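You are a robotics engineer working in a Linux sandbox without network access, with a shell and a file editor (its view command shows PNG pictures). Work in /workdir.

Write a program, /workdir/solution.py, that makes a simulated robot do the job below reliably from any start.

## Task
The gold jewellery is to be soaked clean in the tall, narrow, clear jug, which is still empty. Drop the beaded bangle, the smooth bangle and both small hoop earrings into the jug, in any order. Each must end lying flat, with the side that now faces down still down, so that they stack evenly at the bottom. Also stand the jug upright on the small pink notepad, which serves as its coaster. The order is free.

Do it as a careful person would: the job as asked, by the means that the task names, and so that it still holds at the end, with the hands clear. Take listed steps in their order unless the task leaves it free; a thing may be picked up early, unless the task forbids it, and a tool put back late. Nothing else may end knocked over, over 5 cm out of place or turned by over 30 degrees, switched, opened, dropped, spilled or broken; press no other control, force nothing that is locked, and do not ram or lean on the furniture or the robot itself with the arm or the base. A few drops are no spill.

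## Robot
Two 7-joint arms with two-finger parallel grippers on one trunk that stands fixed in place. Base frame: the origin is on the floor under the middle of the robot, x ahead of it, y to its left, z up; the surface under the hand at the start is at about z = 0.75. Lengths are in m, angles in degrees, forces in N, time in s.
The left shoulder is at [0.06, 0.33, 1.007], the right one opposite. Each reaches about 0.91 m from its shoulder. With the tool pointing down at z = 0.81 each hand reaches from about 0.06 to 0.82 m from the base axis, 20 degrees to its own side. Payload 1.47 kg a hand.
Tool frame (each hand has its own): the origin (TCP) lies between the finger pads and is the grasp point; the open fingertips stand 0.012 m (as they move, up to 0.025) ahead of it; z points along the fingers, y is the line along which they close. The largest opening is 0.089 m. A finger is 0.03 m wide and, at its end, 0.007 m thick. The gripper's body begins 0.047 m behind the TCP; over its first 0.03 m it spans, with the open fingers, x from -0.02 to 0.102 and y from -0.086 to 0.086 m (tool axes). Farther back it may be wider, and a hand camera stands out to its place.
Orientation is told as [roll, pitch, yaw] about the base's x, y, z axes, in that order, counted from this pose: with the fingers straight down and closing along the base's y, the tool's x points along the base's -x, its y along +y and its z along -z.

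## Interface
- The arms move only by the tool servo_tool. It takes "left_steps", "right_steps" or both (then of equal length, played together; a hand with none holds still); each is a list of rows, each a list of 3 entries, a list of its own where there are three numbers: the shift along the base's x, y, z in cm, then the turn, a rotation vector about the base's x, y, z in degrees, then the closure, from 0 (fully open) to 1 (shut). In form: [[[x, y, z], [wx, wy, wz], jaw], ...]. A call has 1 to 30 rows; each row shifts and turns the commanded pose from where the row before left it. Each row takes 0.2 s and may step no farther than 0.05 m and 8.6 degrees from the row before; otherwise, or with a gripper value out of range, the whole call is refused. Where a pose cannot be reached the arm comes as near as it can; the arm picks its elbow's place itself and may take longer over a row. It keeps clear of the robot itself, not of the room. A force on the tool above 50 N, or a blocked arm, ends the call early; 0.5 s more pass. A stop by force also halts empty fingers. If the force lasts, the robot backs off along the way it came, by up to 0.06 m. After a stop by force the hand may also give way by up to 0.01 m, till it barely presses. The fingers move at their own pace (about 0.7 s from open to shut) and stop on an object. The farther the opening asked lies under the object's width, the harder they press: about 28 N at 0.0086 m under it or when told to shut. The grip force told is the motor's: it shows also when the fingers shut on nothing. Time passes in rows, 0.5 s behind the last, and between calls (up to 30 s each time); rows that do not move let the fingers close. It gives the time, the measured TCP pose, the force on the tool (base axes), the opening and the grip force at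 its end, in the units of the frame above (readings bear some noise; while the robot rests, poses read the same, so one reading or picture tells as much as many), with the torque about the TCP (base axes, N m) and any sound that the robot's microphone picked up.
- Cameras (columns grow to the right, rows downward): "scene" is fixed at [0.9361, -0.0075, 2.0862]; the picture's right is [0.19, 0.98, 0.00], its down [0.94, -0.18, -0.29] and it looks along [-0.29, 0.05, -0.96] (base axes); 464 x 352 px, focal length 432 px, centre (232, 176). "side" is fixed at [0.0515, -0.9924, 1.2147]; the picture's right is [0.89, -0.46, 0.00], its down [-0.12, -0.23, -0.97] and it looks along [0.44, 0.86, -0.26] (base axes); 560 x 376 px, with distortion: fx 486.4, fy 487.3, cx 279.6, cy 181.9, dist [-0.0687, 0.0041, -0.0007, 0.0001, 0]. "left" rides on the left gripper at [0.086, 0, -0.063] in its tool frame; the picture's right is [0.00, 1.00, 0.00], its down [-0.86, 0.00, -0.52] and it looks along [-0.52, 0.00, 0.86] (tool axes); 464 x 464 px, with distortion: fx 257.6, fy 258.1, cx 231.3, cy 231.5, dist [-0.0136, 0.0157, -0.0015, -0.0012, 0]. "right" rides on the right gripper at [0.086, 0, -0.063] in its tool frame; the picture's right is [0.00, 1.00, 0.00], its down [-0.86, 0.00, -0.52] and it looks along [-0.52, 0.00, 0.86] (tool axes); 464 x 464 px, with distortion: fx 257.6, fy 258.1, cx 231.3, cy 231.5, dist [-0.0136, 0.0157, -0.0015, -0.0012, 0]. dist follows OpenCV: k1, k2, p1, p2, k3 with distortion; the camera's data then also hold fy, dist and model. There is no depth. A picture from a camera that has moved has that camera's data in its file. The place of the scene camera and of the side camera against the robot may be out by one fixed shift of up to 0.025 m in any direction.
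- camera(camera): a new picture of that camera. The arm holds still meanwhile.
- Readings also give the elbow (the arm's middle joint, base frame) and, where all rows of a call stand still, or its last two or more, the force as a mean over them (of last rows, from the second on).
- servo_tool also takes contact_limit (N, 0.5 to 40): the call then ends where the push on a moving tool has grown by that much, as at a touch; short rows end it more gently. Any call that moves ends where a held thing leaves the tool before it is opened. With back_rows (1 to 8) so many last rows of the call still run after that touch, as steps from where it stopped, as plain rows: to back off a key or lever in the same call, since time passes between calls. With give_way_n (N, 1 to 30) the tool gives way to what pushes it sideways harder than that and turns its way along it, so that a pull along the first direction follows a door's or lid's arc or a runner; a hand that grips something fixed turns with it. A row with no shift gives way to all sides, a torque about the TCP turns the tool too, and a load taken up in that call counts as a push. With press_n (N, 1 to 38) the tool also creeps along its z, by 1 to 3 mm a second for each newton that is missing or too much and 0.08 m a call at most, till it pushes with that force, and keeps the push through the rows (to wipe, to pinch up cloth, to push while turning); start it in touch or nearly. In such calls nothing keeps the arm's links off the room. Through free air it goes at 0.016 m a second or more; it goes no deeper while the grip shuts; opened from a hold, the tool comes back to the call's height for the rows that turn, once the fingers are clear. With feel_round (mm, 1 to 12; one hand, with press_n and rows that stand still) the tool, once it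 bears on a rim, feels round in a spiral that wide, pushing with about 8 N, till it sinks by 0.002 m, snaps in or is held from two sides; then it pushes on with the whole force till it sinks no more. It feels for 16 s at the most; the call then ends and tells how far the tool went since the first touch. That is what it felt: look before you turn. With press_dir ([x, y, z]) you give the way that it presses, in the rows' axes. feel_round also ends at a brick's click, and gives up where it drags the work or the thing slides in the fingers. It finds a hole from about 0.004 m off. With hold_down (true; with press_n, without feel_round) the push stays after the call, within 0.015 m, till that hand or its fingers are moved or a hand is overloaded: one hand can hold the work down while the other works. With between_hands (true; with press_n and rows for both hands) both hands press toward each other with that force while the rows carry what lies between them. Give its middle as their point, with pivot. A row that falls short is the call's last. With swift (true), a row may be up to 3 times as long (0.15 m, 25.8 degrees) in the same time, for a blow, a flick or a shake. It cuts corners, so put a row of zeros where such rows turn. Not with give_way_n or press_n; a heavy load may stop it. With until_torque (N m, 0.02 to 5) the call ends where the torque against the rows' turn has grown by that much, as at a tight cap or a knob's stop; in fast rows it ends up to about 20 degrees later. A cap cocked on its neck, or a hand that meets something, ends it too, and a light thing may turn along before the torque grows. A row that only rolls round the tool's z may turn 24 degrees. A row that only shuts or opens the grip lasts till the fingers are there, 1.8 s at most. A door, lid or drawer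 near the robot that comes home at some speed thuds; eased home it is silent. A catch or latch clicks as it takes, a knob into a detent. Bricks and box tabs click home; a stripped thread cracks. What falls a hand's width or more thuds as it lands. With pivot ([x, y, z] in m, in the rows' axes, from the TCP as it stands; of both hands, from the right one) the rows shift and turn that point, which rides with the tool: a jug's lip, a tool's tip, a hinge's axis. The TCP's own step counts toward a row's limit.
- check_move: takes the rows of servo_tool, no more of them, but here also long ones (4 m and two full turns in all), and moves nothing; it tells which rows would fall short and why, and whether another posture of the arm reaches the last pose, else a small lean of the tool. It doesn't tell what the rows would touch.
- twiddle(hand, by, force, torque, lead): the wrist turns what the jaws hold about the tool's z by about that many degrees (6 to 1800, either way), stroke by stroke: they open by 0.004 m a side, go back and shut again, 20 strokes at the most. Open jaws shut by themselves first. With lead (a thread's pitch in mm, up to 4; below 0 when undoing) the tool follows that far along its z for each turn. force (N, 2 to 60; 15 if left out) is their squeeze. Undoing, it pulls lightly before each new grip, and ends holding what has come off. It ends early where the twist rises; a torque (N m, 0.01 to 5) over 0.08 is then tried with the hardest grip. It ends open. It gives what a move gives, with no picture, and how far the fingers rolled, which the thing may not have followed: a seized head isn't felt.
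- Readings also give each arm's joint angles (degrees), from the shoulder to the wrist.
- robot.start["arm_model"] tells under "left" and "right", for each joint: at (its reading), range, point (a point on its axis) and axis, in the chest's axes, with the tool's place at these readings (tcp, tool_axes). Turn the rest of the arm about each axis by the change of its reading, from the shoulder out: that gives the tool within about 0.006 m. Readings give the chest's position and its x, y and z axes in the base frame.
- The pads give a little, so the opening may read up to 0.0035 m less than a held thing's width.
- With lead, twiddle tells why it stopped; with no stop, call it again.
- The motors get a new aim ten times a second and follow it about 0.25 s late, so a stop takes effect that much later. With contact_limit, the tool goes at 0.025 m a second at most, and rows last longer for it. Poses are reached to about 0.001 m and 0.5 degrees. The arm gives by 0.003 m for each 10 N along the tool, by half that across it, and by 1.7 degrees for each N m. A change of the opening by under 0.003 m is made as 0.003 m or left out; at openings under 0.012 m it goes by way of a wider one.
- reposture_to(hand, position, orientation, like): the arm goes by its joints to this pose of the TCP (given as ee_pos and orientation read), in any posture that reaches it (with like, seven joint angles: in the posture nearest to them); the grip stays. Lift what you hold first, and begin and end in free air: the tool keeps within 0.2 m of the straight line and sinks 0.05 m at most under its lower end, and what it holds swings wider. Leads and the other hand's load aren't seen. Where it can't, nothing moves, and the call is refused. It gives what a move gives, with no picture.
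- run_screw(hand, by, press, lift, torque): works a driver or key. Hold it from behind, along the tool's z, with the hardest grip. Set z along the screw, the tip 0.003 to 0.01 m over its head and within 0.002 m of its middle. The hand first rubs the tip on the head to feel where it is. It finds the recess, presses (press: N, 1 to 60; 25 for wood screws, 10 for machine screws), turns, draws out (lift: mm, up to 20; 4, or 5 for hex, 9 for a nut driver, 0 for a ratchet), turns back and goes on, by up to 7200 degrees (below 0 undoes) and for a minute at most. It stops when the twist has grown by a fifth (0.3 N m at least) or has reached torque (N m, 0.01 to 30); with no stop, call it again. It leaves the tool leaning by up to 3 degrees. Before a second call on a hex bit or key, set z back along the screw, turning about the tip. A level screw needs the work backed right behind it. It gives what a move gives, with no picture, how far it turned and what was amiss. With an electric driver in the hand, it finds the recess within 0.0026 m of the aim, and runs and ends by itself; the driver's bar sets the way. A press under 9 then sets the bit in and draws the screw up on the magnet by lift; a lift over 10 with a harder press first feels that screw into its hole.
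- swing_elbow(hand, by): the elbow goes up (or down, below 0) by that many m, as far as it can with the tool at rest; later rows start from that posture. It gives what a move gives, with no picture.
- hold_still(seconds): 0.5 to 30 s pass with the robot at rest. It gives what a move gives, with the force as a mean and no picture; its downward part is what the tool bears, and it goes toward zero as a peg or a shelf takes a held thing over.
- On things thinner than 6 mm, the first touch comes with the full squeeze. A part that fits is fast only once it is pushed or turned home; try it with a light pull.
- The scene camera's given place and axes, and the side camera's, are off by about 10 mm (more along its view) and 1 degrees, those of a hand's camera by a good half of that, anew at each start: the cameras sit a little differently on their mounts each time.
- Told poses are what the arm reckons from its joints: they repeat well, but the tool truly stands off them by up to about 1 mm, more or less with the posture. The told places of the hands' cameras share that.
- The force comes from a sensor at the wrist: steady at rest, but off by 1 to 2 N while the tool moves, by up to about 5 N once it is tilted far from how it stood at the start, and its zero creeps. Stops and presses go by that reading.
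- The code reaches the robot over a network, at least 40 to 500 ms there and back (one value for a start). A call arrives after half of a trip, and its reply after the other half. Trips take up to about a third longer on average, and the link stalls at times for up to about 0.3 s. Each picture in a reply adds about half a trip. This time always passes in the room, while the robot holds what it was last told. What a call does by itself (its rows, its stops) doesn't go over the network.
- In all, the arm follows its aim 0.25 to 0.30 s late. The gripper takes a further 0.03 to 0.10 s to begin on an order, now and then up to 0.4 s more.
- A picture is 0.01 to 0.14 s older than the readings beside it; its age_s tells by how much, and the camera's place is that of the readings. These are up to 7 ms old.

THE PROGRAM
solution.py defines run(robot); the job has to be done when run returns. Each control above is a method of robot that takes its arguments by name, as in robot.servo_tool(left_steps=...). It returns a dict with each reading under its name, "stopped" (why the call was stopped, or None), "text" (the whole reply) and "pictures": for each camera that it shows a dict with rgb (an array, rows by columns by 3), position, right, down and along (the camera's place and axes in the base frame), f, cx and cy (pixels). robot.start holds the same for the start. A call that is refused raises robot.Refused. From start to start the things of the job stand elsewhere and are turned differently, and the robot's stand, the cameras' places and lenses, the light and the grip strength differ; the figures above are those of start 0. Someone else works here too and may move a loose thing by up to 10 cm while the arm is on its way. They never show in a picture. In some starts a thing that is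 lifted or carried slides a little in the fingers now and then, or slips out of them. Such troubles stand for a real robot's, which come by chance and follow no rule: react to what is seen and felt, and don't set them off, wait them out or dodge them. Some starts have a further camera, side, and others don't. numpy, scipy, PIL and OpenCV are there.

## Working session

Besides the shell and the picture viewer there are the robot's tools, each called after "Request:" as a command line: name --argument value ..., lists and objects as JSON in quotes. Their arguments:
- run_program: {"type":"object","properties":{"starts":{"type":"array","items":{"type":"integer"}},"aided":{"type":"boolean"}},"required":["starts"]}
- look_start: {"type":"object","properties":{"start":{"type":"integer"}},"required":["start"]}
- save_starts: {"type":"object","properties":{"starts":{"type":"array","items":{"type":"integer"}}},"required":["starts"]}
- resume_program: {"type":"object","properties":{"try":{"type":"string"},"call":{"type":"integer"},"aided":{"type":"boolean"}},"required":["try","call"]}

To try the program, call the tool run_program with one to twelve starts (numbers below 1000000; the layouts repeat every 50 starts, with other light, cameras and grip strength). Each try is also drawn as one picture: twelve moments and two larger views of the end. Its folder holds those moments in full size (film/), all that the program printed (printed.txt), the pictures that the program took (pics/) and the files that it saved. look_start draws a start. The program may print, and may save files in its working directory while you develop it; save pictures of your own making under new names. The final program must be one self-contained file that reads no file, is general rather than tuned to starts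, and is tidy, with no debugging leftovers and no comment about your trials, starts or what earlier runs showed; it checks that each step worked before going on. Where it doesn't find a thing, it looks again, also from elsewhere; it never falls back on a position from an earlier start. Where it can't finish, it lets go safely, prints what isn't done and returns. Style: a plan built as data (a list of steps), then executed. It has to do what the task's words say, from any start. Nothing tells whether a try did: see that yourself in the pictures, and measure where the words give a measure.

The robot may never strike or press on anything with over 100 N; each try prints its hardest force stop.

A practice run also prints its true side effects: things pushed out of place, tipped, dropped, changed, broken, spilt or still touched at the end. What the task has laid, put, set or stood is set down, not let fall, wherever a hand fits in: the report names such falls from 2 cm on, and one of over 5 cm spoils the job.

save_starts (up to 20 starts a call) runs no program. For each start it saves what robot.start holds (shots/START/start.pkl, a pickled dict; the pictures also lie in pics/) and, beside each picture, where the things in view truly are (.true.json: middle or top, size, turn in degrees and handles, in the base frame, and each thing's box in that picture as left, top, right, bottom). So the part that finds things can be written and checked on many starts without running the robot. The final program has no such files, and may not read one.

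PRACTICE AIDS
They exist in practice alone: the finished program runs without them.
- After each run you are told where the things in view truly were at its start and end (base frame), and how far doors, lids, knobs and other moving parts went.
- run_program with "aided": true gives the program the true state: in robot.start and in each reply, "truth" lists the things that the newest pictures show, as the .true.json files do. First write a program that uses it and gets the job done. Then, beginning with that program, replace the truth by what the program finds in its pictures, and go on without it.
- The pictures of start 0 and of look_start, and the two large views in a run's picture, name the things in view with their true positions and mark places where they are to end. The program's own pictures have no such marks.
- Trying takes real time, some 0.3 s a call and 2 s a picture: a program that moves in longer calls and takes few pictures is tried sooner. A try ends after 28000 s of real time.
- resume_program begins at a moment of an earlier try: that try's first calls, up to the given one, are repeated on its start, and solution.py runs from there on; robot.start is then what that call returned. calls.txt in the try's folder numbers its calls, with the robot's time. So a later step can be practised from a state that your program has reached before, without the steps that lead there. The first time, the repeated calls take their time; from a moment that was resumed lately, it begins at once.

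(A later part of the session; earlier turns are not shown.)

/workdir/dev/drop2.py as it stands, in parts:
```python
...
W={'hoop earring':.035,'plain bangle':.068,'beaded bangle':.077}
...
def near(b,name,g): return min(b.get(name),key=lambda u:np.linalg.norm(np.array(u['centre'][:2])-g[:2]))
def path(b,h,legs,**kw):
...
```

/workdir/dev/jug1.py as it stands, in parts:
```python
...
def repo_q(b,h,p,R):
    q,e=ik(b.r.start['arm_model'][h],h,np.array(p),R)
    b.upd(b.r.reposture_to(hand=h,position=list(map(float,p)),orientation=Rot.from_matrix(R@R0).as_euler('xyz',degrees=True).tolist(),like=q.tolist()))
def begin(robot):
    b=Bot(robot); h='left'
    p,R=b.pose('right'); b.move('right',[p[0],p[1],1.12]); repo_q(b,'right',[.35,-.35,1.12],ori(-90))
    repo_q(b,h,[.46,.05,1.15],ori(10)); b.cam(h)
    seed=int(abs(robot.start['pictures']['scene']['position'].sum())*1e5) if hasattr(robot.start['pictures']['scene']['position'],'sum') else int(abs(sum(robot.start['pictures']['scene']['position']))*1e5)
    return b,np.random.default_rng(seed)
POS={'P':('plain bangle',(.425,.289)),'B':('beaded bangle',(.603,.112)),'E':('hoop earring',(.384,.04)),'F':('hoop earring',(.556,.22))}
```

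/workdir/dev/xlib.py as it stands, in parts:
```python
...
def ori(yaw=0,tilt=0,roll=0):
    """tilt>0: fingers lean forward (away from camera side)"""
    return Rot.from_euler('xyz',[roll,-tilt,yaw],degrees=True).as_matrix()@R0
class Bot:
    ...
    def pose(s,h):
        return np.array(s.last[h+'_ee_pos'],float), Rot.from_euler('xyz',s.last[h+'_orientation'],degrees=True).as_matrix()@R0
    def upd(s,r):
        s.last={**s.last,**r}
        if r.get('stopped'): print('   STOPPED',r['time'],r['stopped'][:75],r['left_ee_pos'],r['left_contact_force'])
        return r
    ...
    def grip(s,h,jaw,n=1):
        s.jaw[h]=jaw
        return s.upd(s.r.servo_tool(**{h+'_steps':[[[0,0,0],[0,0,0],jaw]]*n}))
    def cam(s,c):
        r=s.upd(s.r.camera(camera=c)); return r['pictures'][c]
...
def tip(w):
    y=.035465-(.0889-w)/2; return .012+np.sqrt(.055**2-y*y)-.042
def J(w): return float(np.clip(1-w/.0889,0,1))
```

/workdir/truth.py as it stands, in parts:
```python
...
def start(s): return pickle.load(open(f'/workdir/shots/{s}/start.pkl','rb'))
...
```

Request:
run_program --starts '[127,177,227,277,327,377,427,477,527,577,627,677]' --aided true

```text
start 127: the program ran to its end; ended at 110 s after 60 calls; force stops 0; side effects: none; picture: runs/025_start127/film.png
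truly, at the start (base frame, m): beaded bangle middle [0.603, 0.112, 0.755], turned -163.0 degrees; jug top [0.538, -0.136, 0.758], turned -15.0 degrees; plain bangle middle [0.425, 0.289, 0.753], turned 13.0 degrees; hoop earring middle [0.556, 0.22, 0.752], turned 160.0 degrees; hoop earring middle [0.384, 0.04, 0.752], turned -157.0 degrees; water jug middle [0.561, -0.142, 0.855], turned -15.0 degrees; spiral notepad middle [0.791, 0.005, 0.754], turned 179.0 degrees
truly, at the end (base frame, m): beaded bangle middle [0.538, -0.143, 0.77], turned -156.0 degrees; plain bangle middle [0.557, -0.138, 0.763], turned -27.0 degrees; hoop earring middle [0.507, -0.134, 0.76], turned 177.0 degrees; hoop earring middle [0.572, -0.143, 0.76], turned -12.0 degrees; water jug middle [0.561, -0.142, 0.855], turned -15.0 degrees; spiral notepad middle [0.791, 0.005, 0.754], turned 179.0 degrees; notebook cover middle [0.49, -0.473, 0.757], turned to 0.0 degrees (shut 178.0, open 0.0); ribbon marker middle [0.355, -0.546, 0.733]; green pen middle [0.513, -0.564, 0.763], turned -1.0 degrees
truly, parts that move: notebook cover turns from 178 (shut) to 0 (open) degrees: 0 at the start, 0 to 0 on the way, 0 at the end
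EFPB 0.019
   STOPPED 16.0 stopped in row 4 (left hand): the force on the tool changed by as much as w [0.3835, 0.0402, 0.7734] [0.1, 0.0, 1.0]
   STOPPED 20.7 stopped in row 1 (left hand): the held thing left the tool; the commanded p [0.3839, 0.0403, 0.7744] [-0.1, 0.0, 3.2]
54 [0.0 0.6 1.8] @(18,0)t0 -> h(33,-7,2)t0
   STOPPED 43.3 stopped in row 4 (left hand): the force on the tool changed by as much as w [0.5564, 0.22, 0.7734] [0.1, -0.3, 0.6]
116 [0.0 0.6 2.1] @(-20,1)t1 -> h(-25,1,2)t0 h(33,-7,2)t0
   STOPPED 69.3 stopped in row 4 (left hand): the force on the tool changed by as much as w [0.4251, 0.2891, 0.7667] [0.3, -0.4, 1.2]
9 [0.0 0.6 2.2] @(0,-1)t0 -> h(-29,1,2)t0 h(34,-7,2)t0 p(19,-3,5)t4
   STOPPED 94.7 stopped in row 4 (left hand): the force on the tool changed by as much as w [0.6039, 0.1116, 0.7634] [0.0, -0.2, 1.0]
29 [0.0 0.6 1.0] @(0,0)t0 -> h(-31,2,2)t0 h(34,-7,2)t0 p(19,-2,5)t4 b(0,-7,12)t5

start 177: the program ran to its end; ended at 98 s after 60 calls; force stops 0; side effects: none; picture: runs/025_start177/film.png
truly, at the start (base frame, m): beaded bangle middle [0.603, 0.112, 0.755], turned -163.0 degrees; jug top [0.538, -0.136, 0.758], turned -15.0 degrees; plain bangle middle [0.425, 0.289, 0.753], turned 13.0 degrees; hoop earring middle [0.556, 0.22, 0.752], turned 160.0 degrees; hoop earring middle [0.384, 0.04, 0.752], turned -157.0 degrees; water jug middle [0.561, -0.142, 0.855], turned -15.0 degrees; spiral notepad middle [0.791, 0.005, 0.754], turned 179.0 degrees; trinket dish middle [0.643, 0.365, 0.759], turned 0.0 degrees; scented candle middle [0.768, 0.247, 0.806], turned -40.0 degrees
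truly, at the end (base frame, m): beaded bangle middle [0.538, -0.136, 0.774], turned -164.0 degrees; plain bangle middle [0.538, -0.136, 0.765], turned 15.0 degrees; hoop earring middle [0.517, -0.136, 0.76], turned -177.0 degrees; hoop earring middle [0.56, -0.135, 0.76], turned -3.0 degrees; water jug middle [0.561, -0.142, 0.855], turned -14.0 degrees; spiral notepad middle [0.791, 0.005, 0.754], turned 179.0 degrees; notebook cover middle [0.49, -0.473, 0.757], turned to 0.0 degrees (shut 178.0, open 0.0); ribbon marker middle [0.355, -0.546, 0.733]; green pen middle [0.513, -0.564, 0.763], turned -1.0 degrees
truly, parts that move: notebook cover turns from 178 (shut) to 0 (open) degrees: 0 at the start, 0 to 0 on the way, 0 at the end
EFPB 0.019
   STOPPED 13.9 stopped in row 4 (left hand): the force on the tool changed by as much as w [0.3846, 0.0407, 0.7738] [-0.3, 0.1, 0.8]
37 [0.0 0.6 1.6] @(19,1)t0 -> h(22,1,2)t0
   STOPPED 40.9 stopped in row 4 (left hand): the force on the tool changed by as much as w [0.5562, 0.2198, 0.7739] [0.0, -0.4, 0.1]
   STOPPED 46.0 stopped in row 1 (left hand): the held thing left the tool; the commanded p [0.5562, 0.2198, 0.7751] [0.0, 0.0, 0.7]
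3 [0.0 0.6 0.8] @(-19,0)t0 -> h(-21,0,2)t0 h(22,1,2)t0
   STOPPED 63.2 stopped in row 4 (left hand): the force on the tool changed by as much as w [0.4253, 0.2893, 0.7669] [0.1, 0.0, 0.6]
25 [0.0 0.6 0.2] @(0,0)t0 -> h(-21,0,2)t0 h(22,1,2)t0 p(0,0,7)t0
   STOPPED 83.9 stopped in row 4 (left hand): the force on the tool changed by as much as w [0.6037, 0.1115, 0.7638] [0.3, -0.1, 0.9]
39 [0.0 0.6 1.0] @(0,0)t0 -> h(-21,0,2)t0 h(22,1,2)t0 p(0,0,7)t0 b(0,0,16)t0

start 227: the program ran to its end; ended at 96 s after 66 calls; force stops 0; side effects: none; picture: runs/025_start227/film.png
truly, at the start (base frame, m): beaded bangle middle [0.603, 0.112, 0.755], turned -163.0 degrees; plain bangle middle [0.425, 0.289, 0.753], turned 13.0 degrees; hoop earring middle [0.556, 0.22, 0.752], turned 160.0 degrees; hoop earring middle [0.384, 0.04, 0.752], turned -157.0 degrees; water jug middle [0.561, -0.142, 0.855], turned -15.0 degrees; spiral notepad middle [0.791, 0.005, 0.754], turned 179.0 degrees; trinket dish middle [0.643, 0.365, 0.759], turned 0.0 degrees; notebook cover middle [0.49, -0.473, 0.757], turned to 0.0 degrees (shut 178.0, open 0.0)
truly, at the end (base frame, m): beaded bangle middle [0.514, -0.028, 0.755], turned -25.0 degrees; jug top [0.605, -0.134, 0.758], turned -14.0 degrees; plain bangle middle [0.474, -0.161, 0.753], turned 134.0 degrees; hoop earring middle [0.52, -0.128, 0.752], turned 35.0 degrees; hoop earring middle [0.393, 0.018, 0.752], turned 148.0 degrees; water jug middle [0.629, -0.139, 0.855], turned -14.0 degrees; spiral notepad middle [0.791, 0.005, 0.754], turned 179.0 degrees; notebook cover middle [0.49, -0.473, 0.757], turned to 0.0 degrees (shut 178.0, open 0.0); ribbon marker middle [0.355, -0.546, 0.733];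 green pen middle [0.513, -0.564, 0.763], turned -1.0 degrees
truly, parts that move: notebook cover turns from 178 (shut) to 0 (open) degrees: 0 at the start, 0 to 0 on the way, 0 at the end
EFPB 0.019
   STOPPED 16.1 stopped in row 4 (left hand): the force on the tool changed by as much as w [0.3836, 0.0393, 0.7744] [0.1, 0.0, 0.4]
   STOPPED 26.6 stopped in row 1 (left hand): the held thing left the tool; the commanded p [0.3833, 0.0394, 0.7752] [-0.2, -0.2, 2.9]
92 [0.0 0.6 6.8][0.0 0.3 6.0][0.0 0.0 7.5][0.0 -0.3 1.6] @(19,0)t0 -> 
   STOPPED 44.0 stopped in row 4 (left hand): the force on the tool changed by as much as w [0.5558, 0.2198, 0.7748] [-0.2, -0.2, 0.8]
17 [0.0 0.6 1.1] @(-19,0)t0 -> h(-18,8,-6)t180
   STOPPED 64.1 stopped in row 4 (left hand): the force on the tool changed by as much as w [0.4256, 0.2892, 0.7678] [-1.1, -0.4, 1.3]
35 [0.0 0.6 0.0] @(-1,1)t0 -> h(-18,8,-6)t180
   STOPPED 83.8 stopped in row 4 (left hand): the force on the tool changed by as much as w [0.6035, 0.1115, 0.7645] [-0.2, 0.0, 1.2]
29 [0.5 1.1 0.9] @(0,1)t3 -> h(-18,8,-6)t180

start 277: the program ran to its end; ended at 110 s after 74 calls; force stops 0; side effects: none; picture: runs/025_start277/film.png
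truly, at the start (base frame, m): beaded bangle middle [0.603, 0.112, 0.755], turned -163.0 degrees; jug top [0.538, -0.136, 0.758], turned -15.0 degrees; plain bangle middle [0.425, 0.289, 0.753], turned 13.0 degrees; hoop earring middle [0.556, 0.22, 0.752], turned 160.0 degrees; hoop earring middle [0.384, 0.04, 0.752], turned -157.0 degrees; water jug middle [0.561, -0.142, 0.855], turned -15.0 degrees; spiral notepad middle [0.791, 0.005, 0.754], turned 179.0 degrees; notebook cover middle [0.49, -0.473, 0.757], turned to 0.0 degrees (shut 178.0, open 0.0); trinket dish middle [0.643, 0.365, 0.759], turned 0.0 degrees
truly, at the end (base frame, m): beaded bangle middle [0.538, -0.136, 0.774], turned -165.0 degrees; jug top [0.538, -0.136, 0.758], turned -15.0 degrees; plain bangle middle [0.538, -0.136, 0.765], turned 10.0 degrees; hoop earring middle [0.505, -0.137, 0.76], turned -169.0 degrees; hoop earring middle [0.568, -0.139, 0.76], turned -9.0 degrees; water jug middle [0.561, -0.142, 0.855], turned -15.0 degrees; spiral notepad middle [0.791, 0.005, 0.754], turned 179.0 degrees; notebook cover middle [0.49, -0.473, 0.757], turned to 0.0 degrees (shut 178.0, open 0.0); ribbon marker middle [0.355, -0.546, 0.733]; green pen middle [0.513, -0.564, 0.763], turned -1.0 degrees
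truly, parts that move: notebook cover turns from 178 (shut) to 0 (open) degrees: 0 at the start, 0 to 0 on the way, 0 at the end
EFPB 0.024
   STOPPED 12.6 stopped in row 4 (left hand): the force on the tool changed by as much as w [0.3838, 0.0398, 0.7736] [-0.1, -0.4, 0.4]
   STOPPED 19.0 stopped in row 1 (left hand): the held thing left the tool; the commanded p [0.3839, 0.0396, 0.7744] [-0.1, 0.0, -0.1]
150 [0.3 0.9 7.1][0.3 0.6 2.0] @(24,-1)t1 -> h(30,-3,2)t0
   STOPPED 38.3 stopped in row 4 (left hand): the force on the tool changed by as much as w [0.5563, 0.2195, 0.7739] [-0.3, -0.3, -0.1]
slip hoop earring [-0.3 0.3 0.0]
   STOPPED 56.8 stopped in row 4 (left hand): the force on the tool changed by as much as w [0.5565, 0.2188, 0.774] [0.1, -0.1, -0.4]
10 [0.0 0.6 1.9] @(-24,0)t0 -> h(-33,-1,2)t0 h(30,-3,2)t0
   STOPPED 76.8 stopped in row 4 (left hand): the force on the tool changed by as much as w [0.4252, 0.2886, 0.7666] [0.0, -0.3, 0.6]
2 [0.0 0.6 0.0] @(-1,0)t0 -> h(-33,-1,2)t0 h(30,-3,2)t0 p(0,0,7)t0
   STOPPED 97.6 stopped in row 4 (left hand): the force on the tool changed by as much as w [0.6037, 0.113, 0.7638] [0.1, 0.2, 0.5]
1 [0.0 0.6 0.3] @(0,0)t0 -> h(-33,-1,2)t0 h(30,-3,2)t0 p(0,0,7)t0 b(0,0,16)t0

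start 327: the program ran to its end; ended at 117 s after 66 calls; force stops 0; side effects: none; picture: runs/025_start327/film.png
truly, at the start (base frame, m): beaded bangle middle [0.603, 0.112, 0.755], turned -163.0 degrees; jug top [0.538, -0.136, 0.758], turned -15.0 degrees; plain bangle middle [0.425, 0.289, 0.753], turned 13.0 degrees; hoop earring middle [0.556, 0.22, 0.752], turned 160.0 degrees; hoop earring middle [0.384, 0.04, 0.752], turned -157.0 degrees; water jug middle [0.561, -0.142, 0.855], turned -15.0 degrees; spiral notepad middle [0.791, 0.005, 0.754], turned 179.0 degrees; trinket dish middle [0.643, 0.365, 0.759], turned 0.0 degrees; notebook cover middle [0.49, -0.473, 0.757], turned to 0.0 degrees (shut 178.0, open 0.0)
truly, at the end (base frame, m): beaded bangle middle [0.538, -0.136, 0.774], turned -167.0 degrees; plain bangle middle [0.538, -0.137, 0.765], turned 17.0 degrees; hoop earring middle [0.51, -0.138, 0.76], turned -179.0 degrees; hoop earring middle [0.567, -0.137, 0.76], turned -16.0 degrees; water jug middle [0.561, -0.142, 0.855], turned -15.0 degrees; spiral notepad middle [0.791, 0.005, 0.754], turned 179.0 degrees; notebook cover middle [0.49, -0.473, 0.757], turned to 0.0 degrees (shut 178.0, open 0.0); ribbon marker middle [0.355, -0.546, 0.733]; green pen middle [0.513, -0.564, 0.763], turned -1.0 degrees
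truly, parts that move: notebook cover turns from 178 (shut) to 0 (open) degrees: 0 at the start, 0 to 0 on the way, 0 at the end
EFPB 0.024
   STOPPED 15.6 stopped in row 4 (left hand): the force on the tool changed by as much as w [0.3839, 0.0406, 0.7737] [0.1, -0.1, 0.5]
166 [0.0 0.6 2.2] @(24,0)t0 -> h(29,-1,2)t0
   STOPPED 42.4 stopped in row 4 (left hand): the force on the tool changed by as much as w [0.5564, 0.2207, 0.7735] [0.1, -0.1, 0.6]
107 [0.0 0.6 10.4][0.0 0.3 5.3][0.0 0.0 5.7][0.0 -0.3 5.3] @(-24,-1)t0 -> h(-28,-2,2)t0 h(29,-1,2)t0
   STOPPED 76.9 stopped in row 4 (left hand): the force on the tool changed by as much as w [0.4255, 0.2886, 0.7666] [0.2, 0.0, 0.9]
10 [0.0 0.6 2.2] @(0,-1)t0 -> h(-28,-2,2)t0 h(29,-1,2)t0 p(0,-1,7)t0
   STOPPED 102.5 stopped in row 4 (left hand): the force on the tool changed by as much as w [0.6033, 0.1124, 0.7634] [0.6, -0.3, 0.5]
4 [0.0 0.6 0.7] @(0,0)t0 -> h(-28,-2,2)t0 h(29,-1,2)t0 p(0,-1,7)t0 b(0,0,16)t0

start 377: the program ran to its end; ended at 119 s after 60 calls; force stops 0; side effects: none; picture: runs/025_start377/film.png
truly, at the start (base frame, m): beaded bangle middle [0.603, 0.112, 0.755], turned -163.0 degrees; plain bangle middle [0.425, 0.289, 0.753], turned 13.0 degrees; hoop earring middle [0.556, 0.22, 0.752], turned 160.0 degrees; hoop earring middle [0.384, 0.04, 0.752], turned -157.0 degrees; water jug middle [0.561, -0.142, 0.855], turned -15.0 degrees; spiral notepad middle [0.791, 0.005, 0.754], turned 179.0 degrees; trinket dish middle [0.643, 0.365, 0.759], turned 0.0 degrees; notebook cover middle [0.49, -0.473, 0.757], turned to 0.0 degrees (shut 178.0, open 0.0); scented candle middle [0.768, 0.247, 0.806], turned -40.0 degrees
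truly, at the end (base frame, m): beaded bangle middle [0.539, -0.134, 0.772], turned -165.0 degrees; plain bangle middle [0.54, -0.131, 0.763], turned 15.0 degrees; hoop earring middle [0.985, 0.086, 0.752], turned -96.0 degrees; hoop earring middle [0.542, -0.166, 0.76], turned 31.0 degrees; water jug middle [0.558, -0.139, 0.855], turned -14.0 degrees; spiral notepad middle [0.791, 0.005, 0.754], turned 179.0 degrees; notebook cover middle [0.49, -0.473, 0.757], turned to 0.0 degrees (shut 178.0, open 0.0); ribbon marker middle [0.355, -0.546, 0.733]; green pen middle [0.513, -0.564, 0.763], turned -1.0 degrees
truly, parts that move: notebook cover turns from 178 (shut) to 0 (open) degrees: 0 at the start, 0 to 0 on the way, 0 at the end
EFPB 0.024
   STOPPED 16.6 stopped in row 4 (left hand): the force on the tool changed by as much as w [0.3846, 0.0399, 0.7735] [-0.1, -0.1, 0.7]
136 [0.0 0.6 1.5] @(22,1)t4 -> h(29,6,2)t0
   STOPPED 47.4 stopped in row 4 (left hand): the force on the tool changed by as much as w [0.557, 0.2193, 0.7736] [0.1, -0.3, 0.4]
   STOPPED 55.1 stopped in row 1 (left hand): the held thing left the tool; the commanded p [0.5566, 0.219, 0.7761] [-0.3, -0.4, -0.1]
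12 [9.2 9.8 0.1] @(1,-37)t18 -> h(5,-30,12)t10
   STOPPED 73.6 stopped in row 4 (left hand): the force on the tool changed by as much as w [0.4244, 0.289, 0.7665] [0.3, 0.0, 1.0]
25 [0.0 0.6 2.3] @(0,-1)t0 -> h(4,-30,2)t0 p(1,5,5)t4
   STOPPED 102.1 stopped in row 4 (left hand): the force on the tool changed by as much as w [0.603, 0.1116, 0.7634] [0.3, -0.3, 0.7]
1 [0.0 0.6 1.4] @(0,0)t0 -> h(4,-30,2)t0 p(2,5,5)t4 b(1,2,14)t3

start 427: the program ran to its end; ended at 113 s after 72 calls; force stops 0; side effects: none; picture: runs/025_start427/film.png
truly, at the start (base frame, m): beaded bangle middle [0.603, 0.112, 0.755], turned -163.0 degrees; jug top [0.538, -0.136, 0.758], turned -15.0 degrees; plain bangle middle [0.425, 0.289, 0.753], turned 13.0 degrees; hoop earring middle [0.556, 0.22, 0.752], turned 160.0 degrees; hoop earring middle [0.384, 0.04, 0.752], turned -157.0 degrees; water jug middle [0.561, -0.142, 0.855], turned -15.0 degrees; spiral notepad middle [0.791, 0.005, 0.754], turned 179.0 degrees; trinket dish middle [0.643, 0.365, 0.759], turned 0.0 degrees; scented candle middle [0.768, 0.247, 0.806], turned -40.0 degrees
truly, at the end (base frame, m): beaded bangle middle [0.538, -0.136, 0.774], turned -161.0 degrees; jug top [0.538, -0.136, 0.758], turned -14.0 degrees; plain bangle middle [0.538, -0.137, 0.765], turned 22.0 degrees; hoop earring middle [0.503, -0.14, 0.76], turned -174.0 degrees; hoop earring middle [0.572, -0.137, 0.76], turned -2.0 degrees; water jug middle [0.561, -0.142, 0.855], turned -14.0 degrees; spiral notepad middle [0.791, 0.005, 0.754], turned 179.0 degrees; notebook cover middle [0.49, -0.473, 0.757], turned to 0.0 degrees (shut 178.0, open 0.0); ribbon marker middle [0.355, -0.546, 0.733]; green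 pen middle [0.513, -0.564, 0.763], turned -1.0 degrees
truly, parts that move: notebook cover turns from 178 (shut) to 0 (open) degrees: 0 at the start, 0 to 0 on the way, 0 at the end
EFPB 0.024
   STOPPED 14.3 stopped in row 4 (left hand): the force on the tool changed by as much as w [0.3837, 0.0402, 0.7736] [-0.3, 0.1, 0.6]
92 [0.0 0.6 2.1] @(24,0)t0 -> h(34,-1,2)t0
   STOPPED 37.3 stopped in row 4 (left hand): the force on the tool changed by as much as w [0.5555, 0.2204, 0.7736] [-0.3, 0.1, 0.5]
   STOPPED 41.6 stopped in row 1 (left hand): the held thing left the tool; the commanded p [0.5565, 0.2194, 0.7744] [0.1, -0.1, 1.8]
136 [0.0 0.6 2.2] @(-24,0)t0 -> h(-35,-4,2)t0 h(34,-1,2)t0
   STOPPED 59.5 stopped in row 4 (left hand): the force on the tool changed by as much as w [0.4246, 0.2883, 0.7666] [0.0, 0.1, 1.0]
slip plain bangle [0.0 0.6 0.2]
   STOPPED 78.7 stopped in row 4 (left hand): the force on the tool changed by as much as w [0.423, 0.291, 0.7668] [-0.4, 0.2, 0.9]
15 [0.0 0.6 2.3] @(0,-1)t0 -> h(-35,-4,2)t0 h(34,-1,2)t0 p(0,-1,7)t0
   STOPPED 100.5 stopped in row 4 (left hand): the force on the tool changed by as much as w [0.6038, 0.1125, 0.7633] [0.1, 0.2, 0.2]
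24 [0.0 0.6 0.6] @(0,0)t0 -> h(-35,-4,2)t0 h(34,-1,2)t0 p(0,-1,7)t0 b(0,0,16)t0

start 477: the program ran to its end; ended at 101 s after 72 calls; force stops 0; side effects: none; picture: runs/025_start477/film.png
truly, at the start (base frame, m): beaded bangle middle [0.603, 0.112, 0.755], turned -163.0 degrees; jug top [0.538, -0.136, 0.758], turned -15.0 degrees; plain bangle middle [0.425, 0.289, 0.753], turned 13.0 degrees; hoop earring middle [0.556, 0.22, 0.752], turned 160.0 degrees; hoop earring middle [0.384, 0.04, 0.752], turned -157.0 degrees; water jug middle [0.561, -0.142, 0.855], turned -15.0 degrees; spiral notepad middle [0.791, 0.005, 0.754], turned 179.0 degrees; trinket dish middle [0.643, 0.365, 0.759], turned 0.0 degrees
truly, at the end (base frame, m): beaded bangle middle [0.539, -0.134, 0.768], turned -162.0 degrees; jug top [0.538, -0.136, 0.758], turned -15.0 degrees; plain bangle middle [0.538, -0.136, 0.776], turned 19.0 degrees; hoop earring middle [0.516, -0.135, 0.76], turned 167.0 degrees; hoop earring middle [0.566, -0.14, 0.76], turned -14.0 degrees; water jug middle [0.561, -0.142, 0.855], turned -15.0 degrees; spiral notepad middle [0.791, 0.005, 0.754], turned 179.0 degrees; notebook cover middle [0.49, -0.473, 0.757], turned to 0.0 degrees (shut 178.0, open 0.0); ribbon marker middle [0.355, -0.546, 0.733]; green pen middle [0.513, -0.564, 0.763], turned -1.0 degrees
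truly, parts that move: notebook cover turns from 178 (shut) to 0 (open) degrees: 0 at the start, 0 to 0 on the way, 0 at the end
EFBP 0.019
   STOPPED 12.7 stopped in row 4 (left hand): the force on the tool changed by as much as w [0.384, 0.0398, 0.7734] [0.2, -0.1, 0.5]
50 [0.0 0.6 0.8] @(19,1)t0 -> h(28,-4,2)t0
   STOPPED 32.8 stopped in row 4 (left hand): the force on the tool changed by as much as w [0.5564, 0.2199, 0.7733] [-0.4, 0.2, 0.5]
163 [0.0 0.6 1.2] @(-18,0)t0 -> h(-22,1,2)t0 h(28,-4,2)t0
   STOPPED 51.2 stopped in row 4 (left hand): the force on the tool changed by as much as w [0.604, 0.112, 0.763] [-0.2, 0.0, 1.3]
33 [0.0 0.6 1.1] @(0,1)t0 -> h(-22,1,2)t0 h(28,-4,2)t0 b(1,2,10)t0
   STOPPED 70.5 stopped in row 4 (left hand): the force on the tool changed by as much as w [0.4251, 0.2885, 0.7669] [0.0, 0.1, 1.3]
slip plain bangle [0.0 0.6 0.1]
   STOPPED 88.2 stopped in row 4 (left hand): the force on the tool changed by as much as w [0.4249, 0.2869, 0.7664] [-0.9, 0.2, 1.4]
16 [0.0 0.6 1.9] @(1,0)t0 -> h(-22,1,2)t0 h(28,-4,2)t0 p(0,0,18)t0 b(1,2,10)t0

start 527: the program ran to its end; ended at 117 s after 72 calls; force stops 0; side effects: none; picture: runs/025_start527/film.png
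truly, at the start (base frame, m): beaded bangle middle [0.603, 0.112, 0.755], turned -163.0 degrees; jug top [0.538, -0.136, 0.758], turned -15.0 degrees; plain bangle middle [0.425, 0.289, 0.753], turned 13.0 degrees; hoop earring middle [0.556, 0.22, 0.752], turned 160.0 degrees; hoop earring middle [0.384, 0.04, 0.752], turned -157.0 degrees; water jug middle [0.561, -0.142, 0.855], turned -15.0 degrees; spiral notepad middle [0.791, 0.005, 0.754], turned 179.0 degrees; trinket dish middle [0.643, 0.365, 0.759], turned 0.0 degrees; scented candle middle [0.768, 0.247, 0.806], turned -40.0 degrees; scented candle middle [0.812, 0.342, 0.806], turned 0.0 degrees; notebook cover middle [0.49, -0.473, 0.757], turned to 0.0 degrees (shut 178.0, open 0.0)
truly, at the end (base frame, m): beaded bangle middle [0.537, -0.135, 0.774], turned -159.0 degrees; plain bangle middle [0.539, -0.137, 0.765], turned 18.0 degrees; hoop earring middle [0.51, -0.138, 0.76], turned 180.0 degrees; hoop earring middle [0.563, -0.136, 0.76], turned 2.0 degrees; water jug middle [0.561, -0.142, 0.855], turned -14.0 degrees; spiral notepad middle [0.791, 0.005, 0.754], turned 179.0 degrees; notebook cover middle [0.49, -0.473, 0.757], turned to 0.0 degrees (shut 178.0, open 0.0); ribbon marker middle [0.355, -0.546, 0.733]; green pen middle [0.513, -0.564, 0.763], turned -1.0 degrees
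truly, parts that move: notebook cover turns from 178 (shut) to 0 (open) degrees: 0 at the start, 0 to 0 on the way, 0 at the end
EFPB 0.024
   STOPPED 13.3 stopped in row 4 (left hand): the force on the tool changed by as much as w [0.3842, 0.0401, 0.7736] [-0.2, -0.1, 0.5]
138 [-0.4 0.2 0.7] @(23,1)t0 -> h(25,0,2)t0
   STOPPED 38.0 stopped in row 4 (left hand): the force on the tool changed by as much as w [0.5568, 0.2197, 0.7736] [-0.6, -0.1, 0.7]
35 [0.0 0.6 0.3] @(-23,-1)t0 -> h(-28,-2,2)t0 h(25,0,2)t0
   STOPPED 59.6 stopped in row 4 (left hand): the force on the tool changed by as much as w [0.4255, 0.289, 0.7665] [0.1, 0.1, 0.7]
slip plain bangle [0.0 0.6 0.4]
   STOPPED 80.6 stopped in row 4 (left hand): the force on the tool changed by as much as w [0.4216, 0.2706, 0.7666] [-0.1, 0.0, 0.7]
19 [0.0 0.6 2.4] @(1,-1)t0 -> h(-28,-2,2)t0 h(25,0,2)t0 p(1,-1,7)t0
   STOPPED 103.2 stopped in row 4 (left hand): the force on the tool changed by as much as w [0.6036, 0.1123, 0.7631] [0.2, 0.0, 0.6]
21 [0.0 0.6 1.5] @(-1,1)t0 -> h(-28,-2,2)t0 h(25,0,2)t0 p(1,-1,7)t0 b(-1,1,16)t1

start 577: the program ran to its end; ended at 108 s after 68 calls; force stops 0; side effects: none; picture: runs/025_start577/film.png
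truly, at the start (base frame, m): beaded bangle middle [0.603, 0.112, 0.755], turned -163.0 degrees; jug top [0.538, -0.136, 0.758], turned -15.0 degrees; plain bangle middle [0.425, 0.289, 0.753], turned 13.0 degrees; hoop earring middle [0.556, 0.22, 0.752], turned 160.0 degrees; hoop earring middle [0.384, 0.04, 0.752], turned -157.0 degrees; water jug middle [0.561, -0.142, 0.855], turned -15.0 degrees; spiral notepad middle [0.791, 0.005, 0.754], turned 179.0 degrees; trinket dish middle [0.643, 0.365, 0.759], turned 0.0 degrees
truly, at the end (base frame, m): beaded bangle middle [0.538, -0.135, 0.774], turned -166.0 degrees; jug top [0.538, -0.136, 0.758], turned -14.0 degrees; plain bangle middle [0.537, -0.136, 0.765], turned 11.0 degrees; hoop earring middle [0.51, -0.136, 0.76], turned -180.0 degrees; hoop earring middle [0.563, -0.136, 0.76], turned -3.0 degrees; water jug middle [0.561, -0.142, 0.855], turned -14.0 degrees; spiral notepad middle [0.791, 0.005, 0.754], turned 179.0 degrees; notebook cover middle [0.49, -0.473, 0.757], turned to 0.0 degrees (shut 178.0, open 0.0); ribbon marker middle [0.355, -0.546, 0.733]; green pen middle [0.513, -0.564, 0.763], turned -1.0 degrees
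truly, parts that move: notebook cover turns from 178 (shut) to 0 (open) degrees: 0 at the start, 0 to 0 on the way, 0 at the end
EFPB 0.024
   STOPPED 13.3 stopped in row 4 (left hand): the force on the tool changed by as much as w [0.3839, 0.0404, 0.7737] [0.3, 0.7, 0.4]
177 [-0.6 0.0 6.8][-0.6 -0.3 5.8][-0.6 -0.6 2.9] @(23,0)t0 -> h(25,0,2)t0
   STOPPED 44.5 stopped in row 4 (left hand): the force on the tool changed by as much as w [0.5559, 0.2194, 0.7736] [-0.1, 0.4, 0.2]
110 [0.0 0.6 7.2][0.5 0.8 6.1][0.5 0.5 1.1] @(-24,0)t0 -> h(-28,0,2)t0 h(25,0,2)t0
   STOPPED 72.2 stopped in row 4 (left hand): the force on the tool changed by as much as w [0.4248, 0.2891, 0.7666] [0.1, 0.2, 0.5]
36 [0.3 0.9 2.6] @(-1,0)t0 -> h(-28,0,2)t0 h(25,0,2)t0 p(-1,0,7)t0
   STOPPED 94.4 stopped in row 4 (left hand): the force on the tool changed by as much as w [0.6032, 0.1122, 0.7637] [0.8, 0.3, 0.8]
1 [0.0 0.6 1.2] @(0,0)t0 -> h(-28,0,2)t0 h(25,0,2)t0 p(-1,0,7)t0 b(0,1,16)t0

start 627: the program ran to its end; ended at 106 s after 62 calls; force stops 0; side effects: none; picture: runs/025_start627/film.png
truly, at the start (base frame, m): beaded bangle middle [0.603, 0.112, 0.755], turned -163.0 degrees; jug top [0.538, -0.136, 0.758], turned -15.0 degrees; plain bangle middle [0.425, 0.289, 0.753], turned 13.0 degrees; hoop earring middle [0.556, 0.22, 0.752], turned 160.0 degrees; hoop earring middle [0.384, 0.04, 0.752], turned -157.0 degrees; water jug middle [0.561, -0.142, 0.855], turned -15.0 degrees; spiral notepad middle [0.791, 0.005, 0.754], turned 179.0 degrees; trinket dish middle [0.643, 0.365, 0.759], turned 0.0 degrees
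truly, at the end (base frame, m): beaded bangle middle [0.539, -0.136, 0.774], turned -165.0 degrees; jug top [0.538, -0.136, 0.758], turned -14.0 degrees; plain bangle middle [0.539, -0.136, 0.765], turned 15.0 degrees; hoop earring middle [0.508, -0.136, 0.76], turned 178.0 degrees; hoop earring middle [0.564, -0.133, 0.76], turned 10.0 degrees; water jug middle [0.561, -0.142, 0.855], turned -14.0 degrees; spiral notepad middle [0.791, 0.005, 0.754], turned 179.0 degrees; notebook cover middle [0.49, -0.473, 0.757], turned to 0.0 degrees (shut 178.0, open 0.0); ribbon marker middle [0.355, -0.546, 0.733]; green pen middle [0.513, -0.564, 0.763], turned -1.0 degrees
truly, parts that move: notebook cover turns from 178 (shut) to 0 (open) degrees: 0 at the start, 0 to 0 on the way, 0 at the end
EFPB 0.024
   STOPPED 14.2 stopped in row 4 (left hand): the force on the tool changed by as much as w [0.3838, 0.0398, 0.774] [0.1, 0.0, 0.0]
97 [0.0 0.6 1.7] @(23,1)t0 -> h(26,3,2)t0
   STOPPED 41.5 stopped in row 4 (left hand): the force on the tool changed by as much as w [0.5562, 0.22, 0.774] [0.1, -0.2, 0.1]
   STOPPED 48.3 stopped in row 1 (left hand): the held thing left the tool; the commanded p [0.5556, 0.2199, 0.7746] [-0.4, -0.1, 2.1]
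114 [0.0 0.6 6.5][0.0 0.3 0.6] @(-24,0)t0 -> h(-30,0,2)t0 h(26,3,2)t0
   STOPPED 68.1 stopped in row 4 (left hand): the force on the tool changed by as much as w [0.4249, 0.2884, 0.7672] [-0.1, -0.2, 0.7]
27 [0.0 0.6 0.4] @(0,0)t0 -> h(-30,0,2)t0 h(26,3,2)t0 p(1,0,7)t0
   STOPPED 91.8 stopped in row 4 (left hand): the force on the tool changed by as much as w [0.6044, 0.1119, 0.7649] [-2.1, 0.7, 5.4]
2 [0.0 0.6 0.4] @(1,0)t0 -> h(-30,0,2)t0 h(26,3,2)t0 p(1,0,7)t0 b(1,0,16)t0

start 677: the program ran to its end; ended at 101 s after 60 calls; force stops 0; side effects: none; picture: runs/025_start677/film.png
truly, at the start (base frame, m): beaded bangle middle [0.603, 0.112, 0.755], turned -163.0 degrees; jug top [0.538, -0.136, 0.758], turned -15.0 degrees; plain bangle middle [0.425, 0.289, 0.753], turned 13.0 degrees; hoop earring middle [0.556, 0.22, 0.752], turned 160.0 degrees; hoop earring middle [0.384, 0.04, 0.752], turned -157.0 degrees; water jug middle [0.561, -0.142, 0.855], turned -15.0 degrees; spiral notepad middle [0.791, 0.005, 0.754], turned 179.0 degrees; trinket dish middle [0.643, 0.365, 0.759], turned 0.0 degrees
truly, at the end (base frame, m): beaded bangle middle [0.538, -0.136, 0.768], turned -165.0 degrees; plain bangle middle [0.538, -0.138, 0.776], turned 15.0 degrees; hoop earring middle [0.507, -0.136, 0.76], turned -176.0 degrees; hoop earring middle [0.565, -0.137, 0.76], turned -5.0 degrees; water jug middle [0.561, -0.142, 0.855], turned -15.0 degrees; spiral notepad middle [0.791, 0.005, 0.754], turned 179.0 degrees; notebook cover middle [0.49, -0.473, 0.757], turned to 0.0 degrees (shut 178.0, open 0.0); ribbon marker middle [0.355, -0.546, 0.733]; green pen middle [0.513, -0.564, 0.763], turned -1.0 degrees
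truly, parts that move: notebook cover turns from 178 (shut) to 0 (open) degrees: 0 at the start, 0 to 0 on the way, 0 at the end
EFBP 0.024
   STOPPED 14.4 stopped in row 4 (left hand): the force on the tool changed by as much as w [0.3843, 0.0403, 0.7738] [-0.1, 0.1, 0.0]
154 [0.0 0.6 0.1] @(24,1)t0 -> h(27,-1,2)t0
   STOPPED 40.4 stopped in row 4 (left hand): the force on the tool changed by as much as w [0.5556, 0.2196, 0.774] [-0.2, 0.1, 0.6]
66 [0.0 0.6 2.4] @(-25,1)t0 -> h(-31,0,2)t0 h(27,-1,2)t0
   STOPPED 62.9 stopped in row 4 (left hand): the force on the tool changed by as much as w [0.6036, 0.1121, 0.7638] [-0.2, 0.5, 1.1]
44 [0.0 0.6 1.0] @(1,0)t0 -> h(-31,0,2)t0 h(27,-1,2)t0 b(0,0,10)t0
   STOPPED 84.9 stopped in row 4 (left hand): the force on the tool changed by as much as w [0.425, 0.2894, 0.7667] [-0.4, 0.1, 0.6]
19 [0.0 0.6 0.3] @(0,-2)t0 -> h(-31,0,2)t0 h(27,-1,2)t0 p(0,-2,18)t1 b(0,0,10)t0
```

```bash
cd /workdir && sed -i "s/if r.get('stopped'): print(/if r.get('stopped') and 'changed by' not in r['stopped'] and VERB: print(/" dev/xlib.py && cat > dev/e17.py <<'EOF'
VERB=False
def run(robot):
    b,rng=begin(robot); h='left'
    x=robot.start['pictures']['scene']['position'][0]; k='P' if abs(x-.68)<.006 else 'EB'[rng.integers(2)]
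    name,pos=POS[k]; pos=np.array(pos); print(name)
    repo_q(b,h,[pos[0],pos[1]-.02,1.0],ori(70)); b.cam(h)
    out=[]
    for a in [.05,.0403,.0606,.0702]:
        b.grip(h,J(a+.006)); b.grip(h,J(a)); out.append((a,b.last['left_grip_width'],b.last['left_finger_force']))
    print(out)
    for under in [.4,.6,.8,.9,1.0,1.2]:
        out=[]
        for rep in range(4):
            t=near(b,name,pos); pos=np.array(t['centre'][:2]); w=W[name]; R=ori(60+rep*17+under*30); wo=min(.0889,w+.009); g=np.array([*pos,.75+tip(wo)])
            path(b,h,[(g+[0,0,.015],R,J(wo),.048),(g,R,J(wo),.01)])
            b.grip(h,1); wr=b.last['left_grip_width']
            b.grip(h,J(wr+.005)); wb=b.last['left_grip_width']; b.grip(h,J(wr-under/1000)); w1,F1=b.last['left_grip_width'],b.last['left_finger_force']; jaw=b.jaw[h]
            up=g+[0,0,.02]
            path(b,h,[(g+[0,0,.005],R,jaw,.01),(up,R,jaw,.03),(up+[0,-.045,0],R,jaw,.048),(up+[0,0,.02],R,jaw,.05),(up,R,jaw,.048)])
            w2,F2=b.last['left_grip_width'],b.last['left_finger_force']; me=near(b,name,pos); d=b.pose(h)[0][2]-me['centre'][2]
            out.append(f"{wr*1000:.1f}:{(w1-wr)*1000:.1f},{F1:.1f}>{(w2-wr)*1000:.1f},{F2:.1f}"+('LOST' if me['centre'][2]<.76 else f"h{(tip(wr)-d)*1000:.0f}"))
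            path(b,h,[(g+[0,0,.002],R,jaw,.02)]); b.grip(h,J(wo))
        print(under,'  '.join(out))
EOF
cat dev/xlib.py dev/drop2.py dev/jug1.py dev/jug2.py dev/e17.py > solution.py
```

```text
(no output)
```

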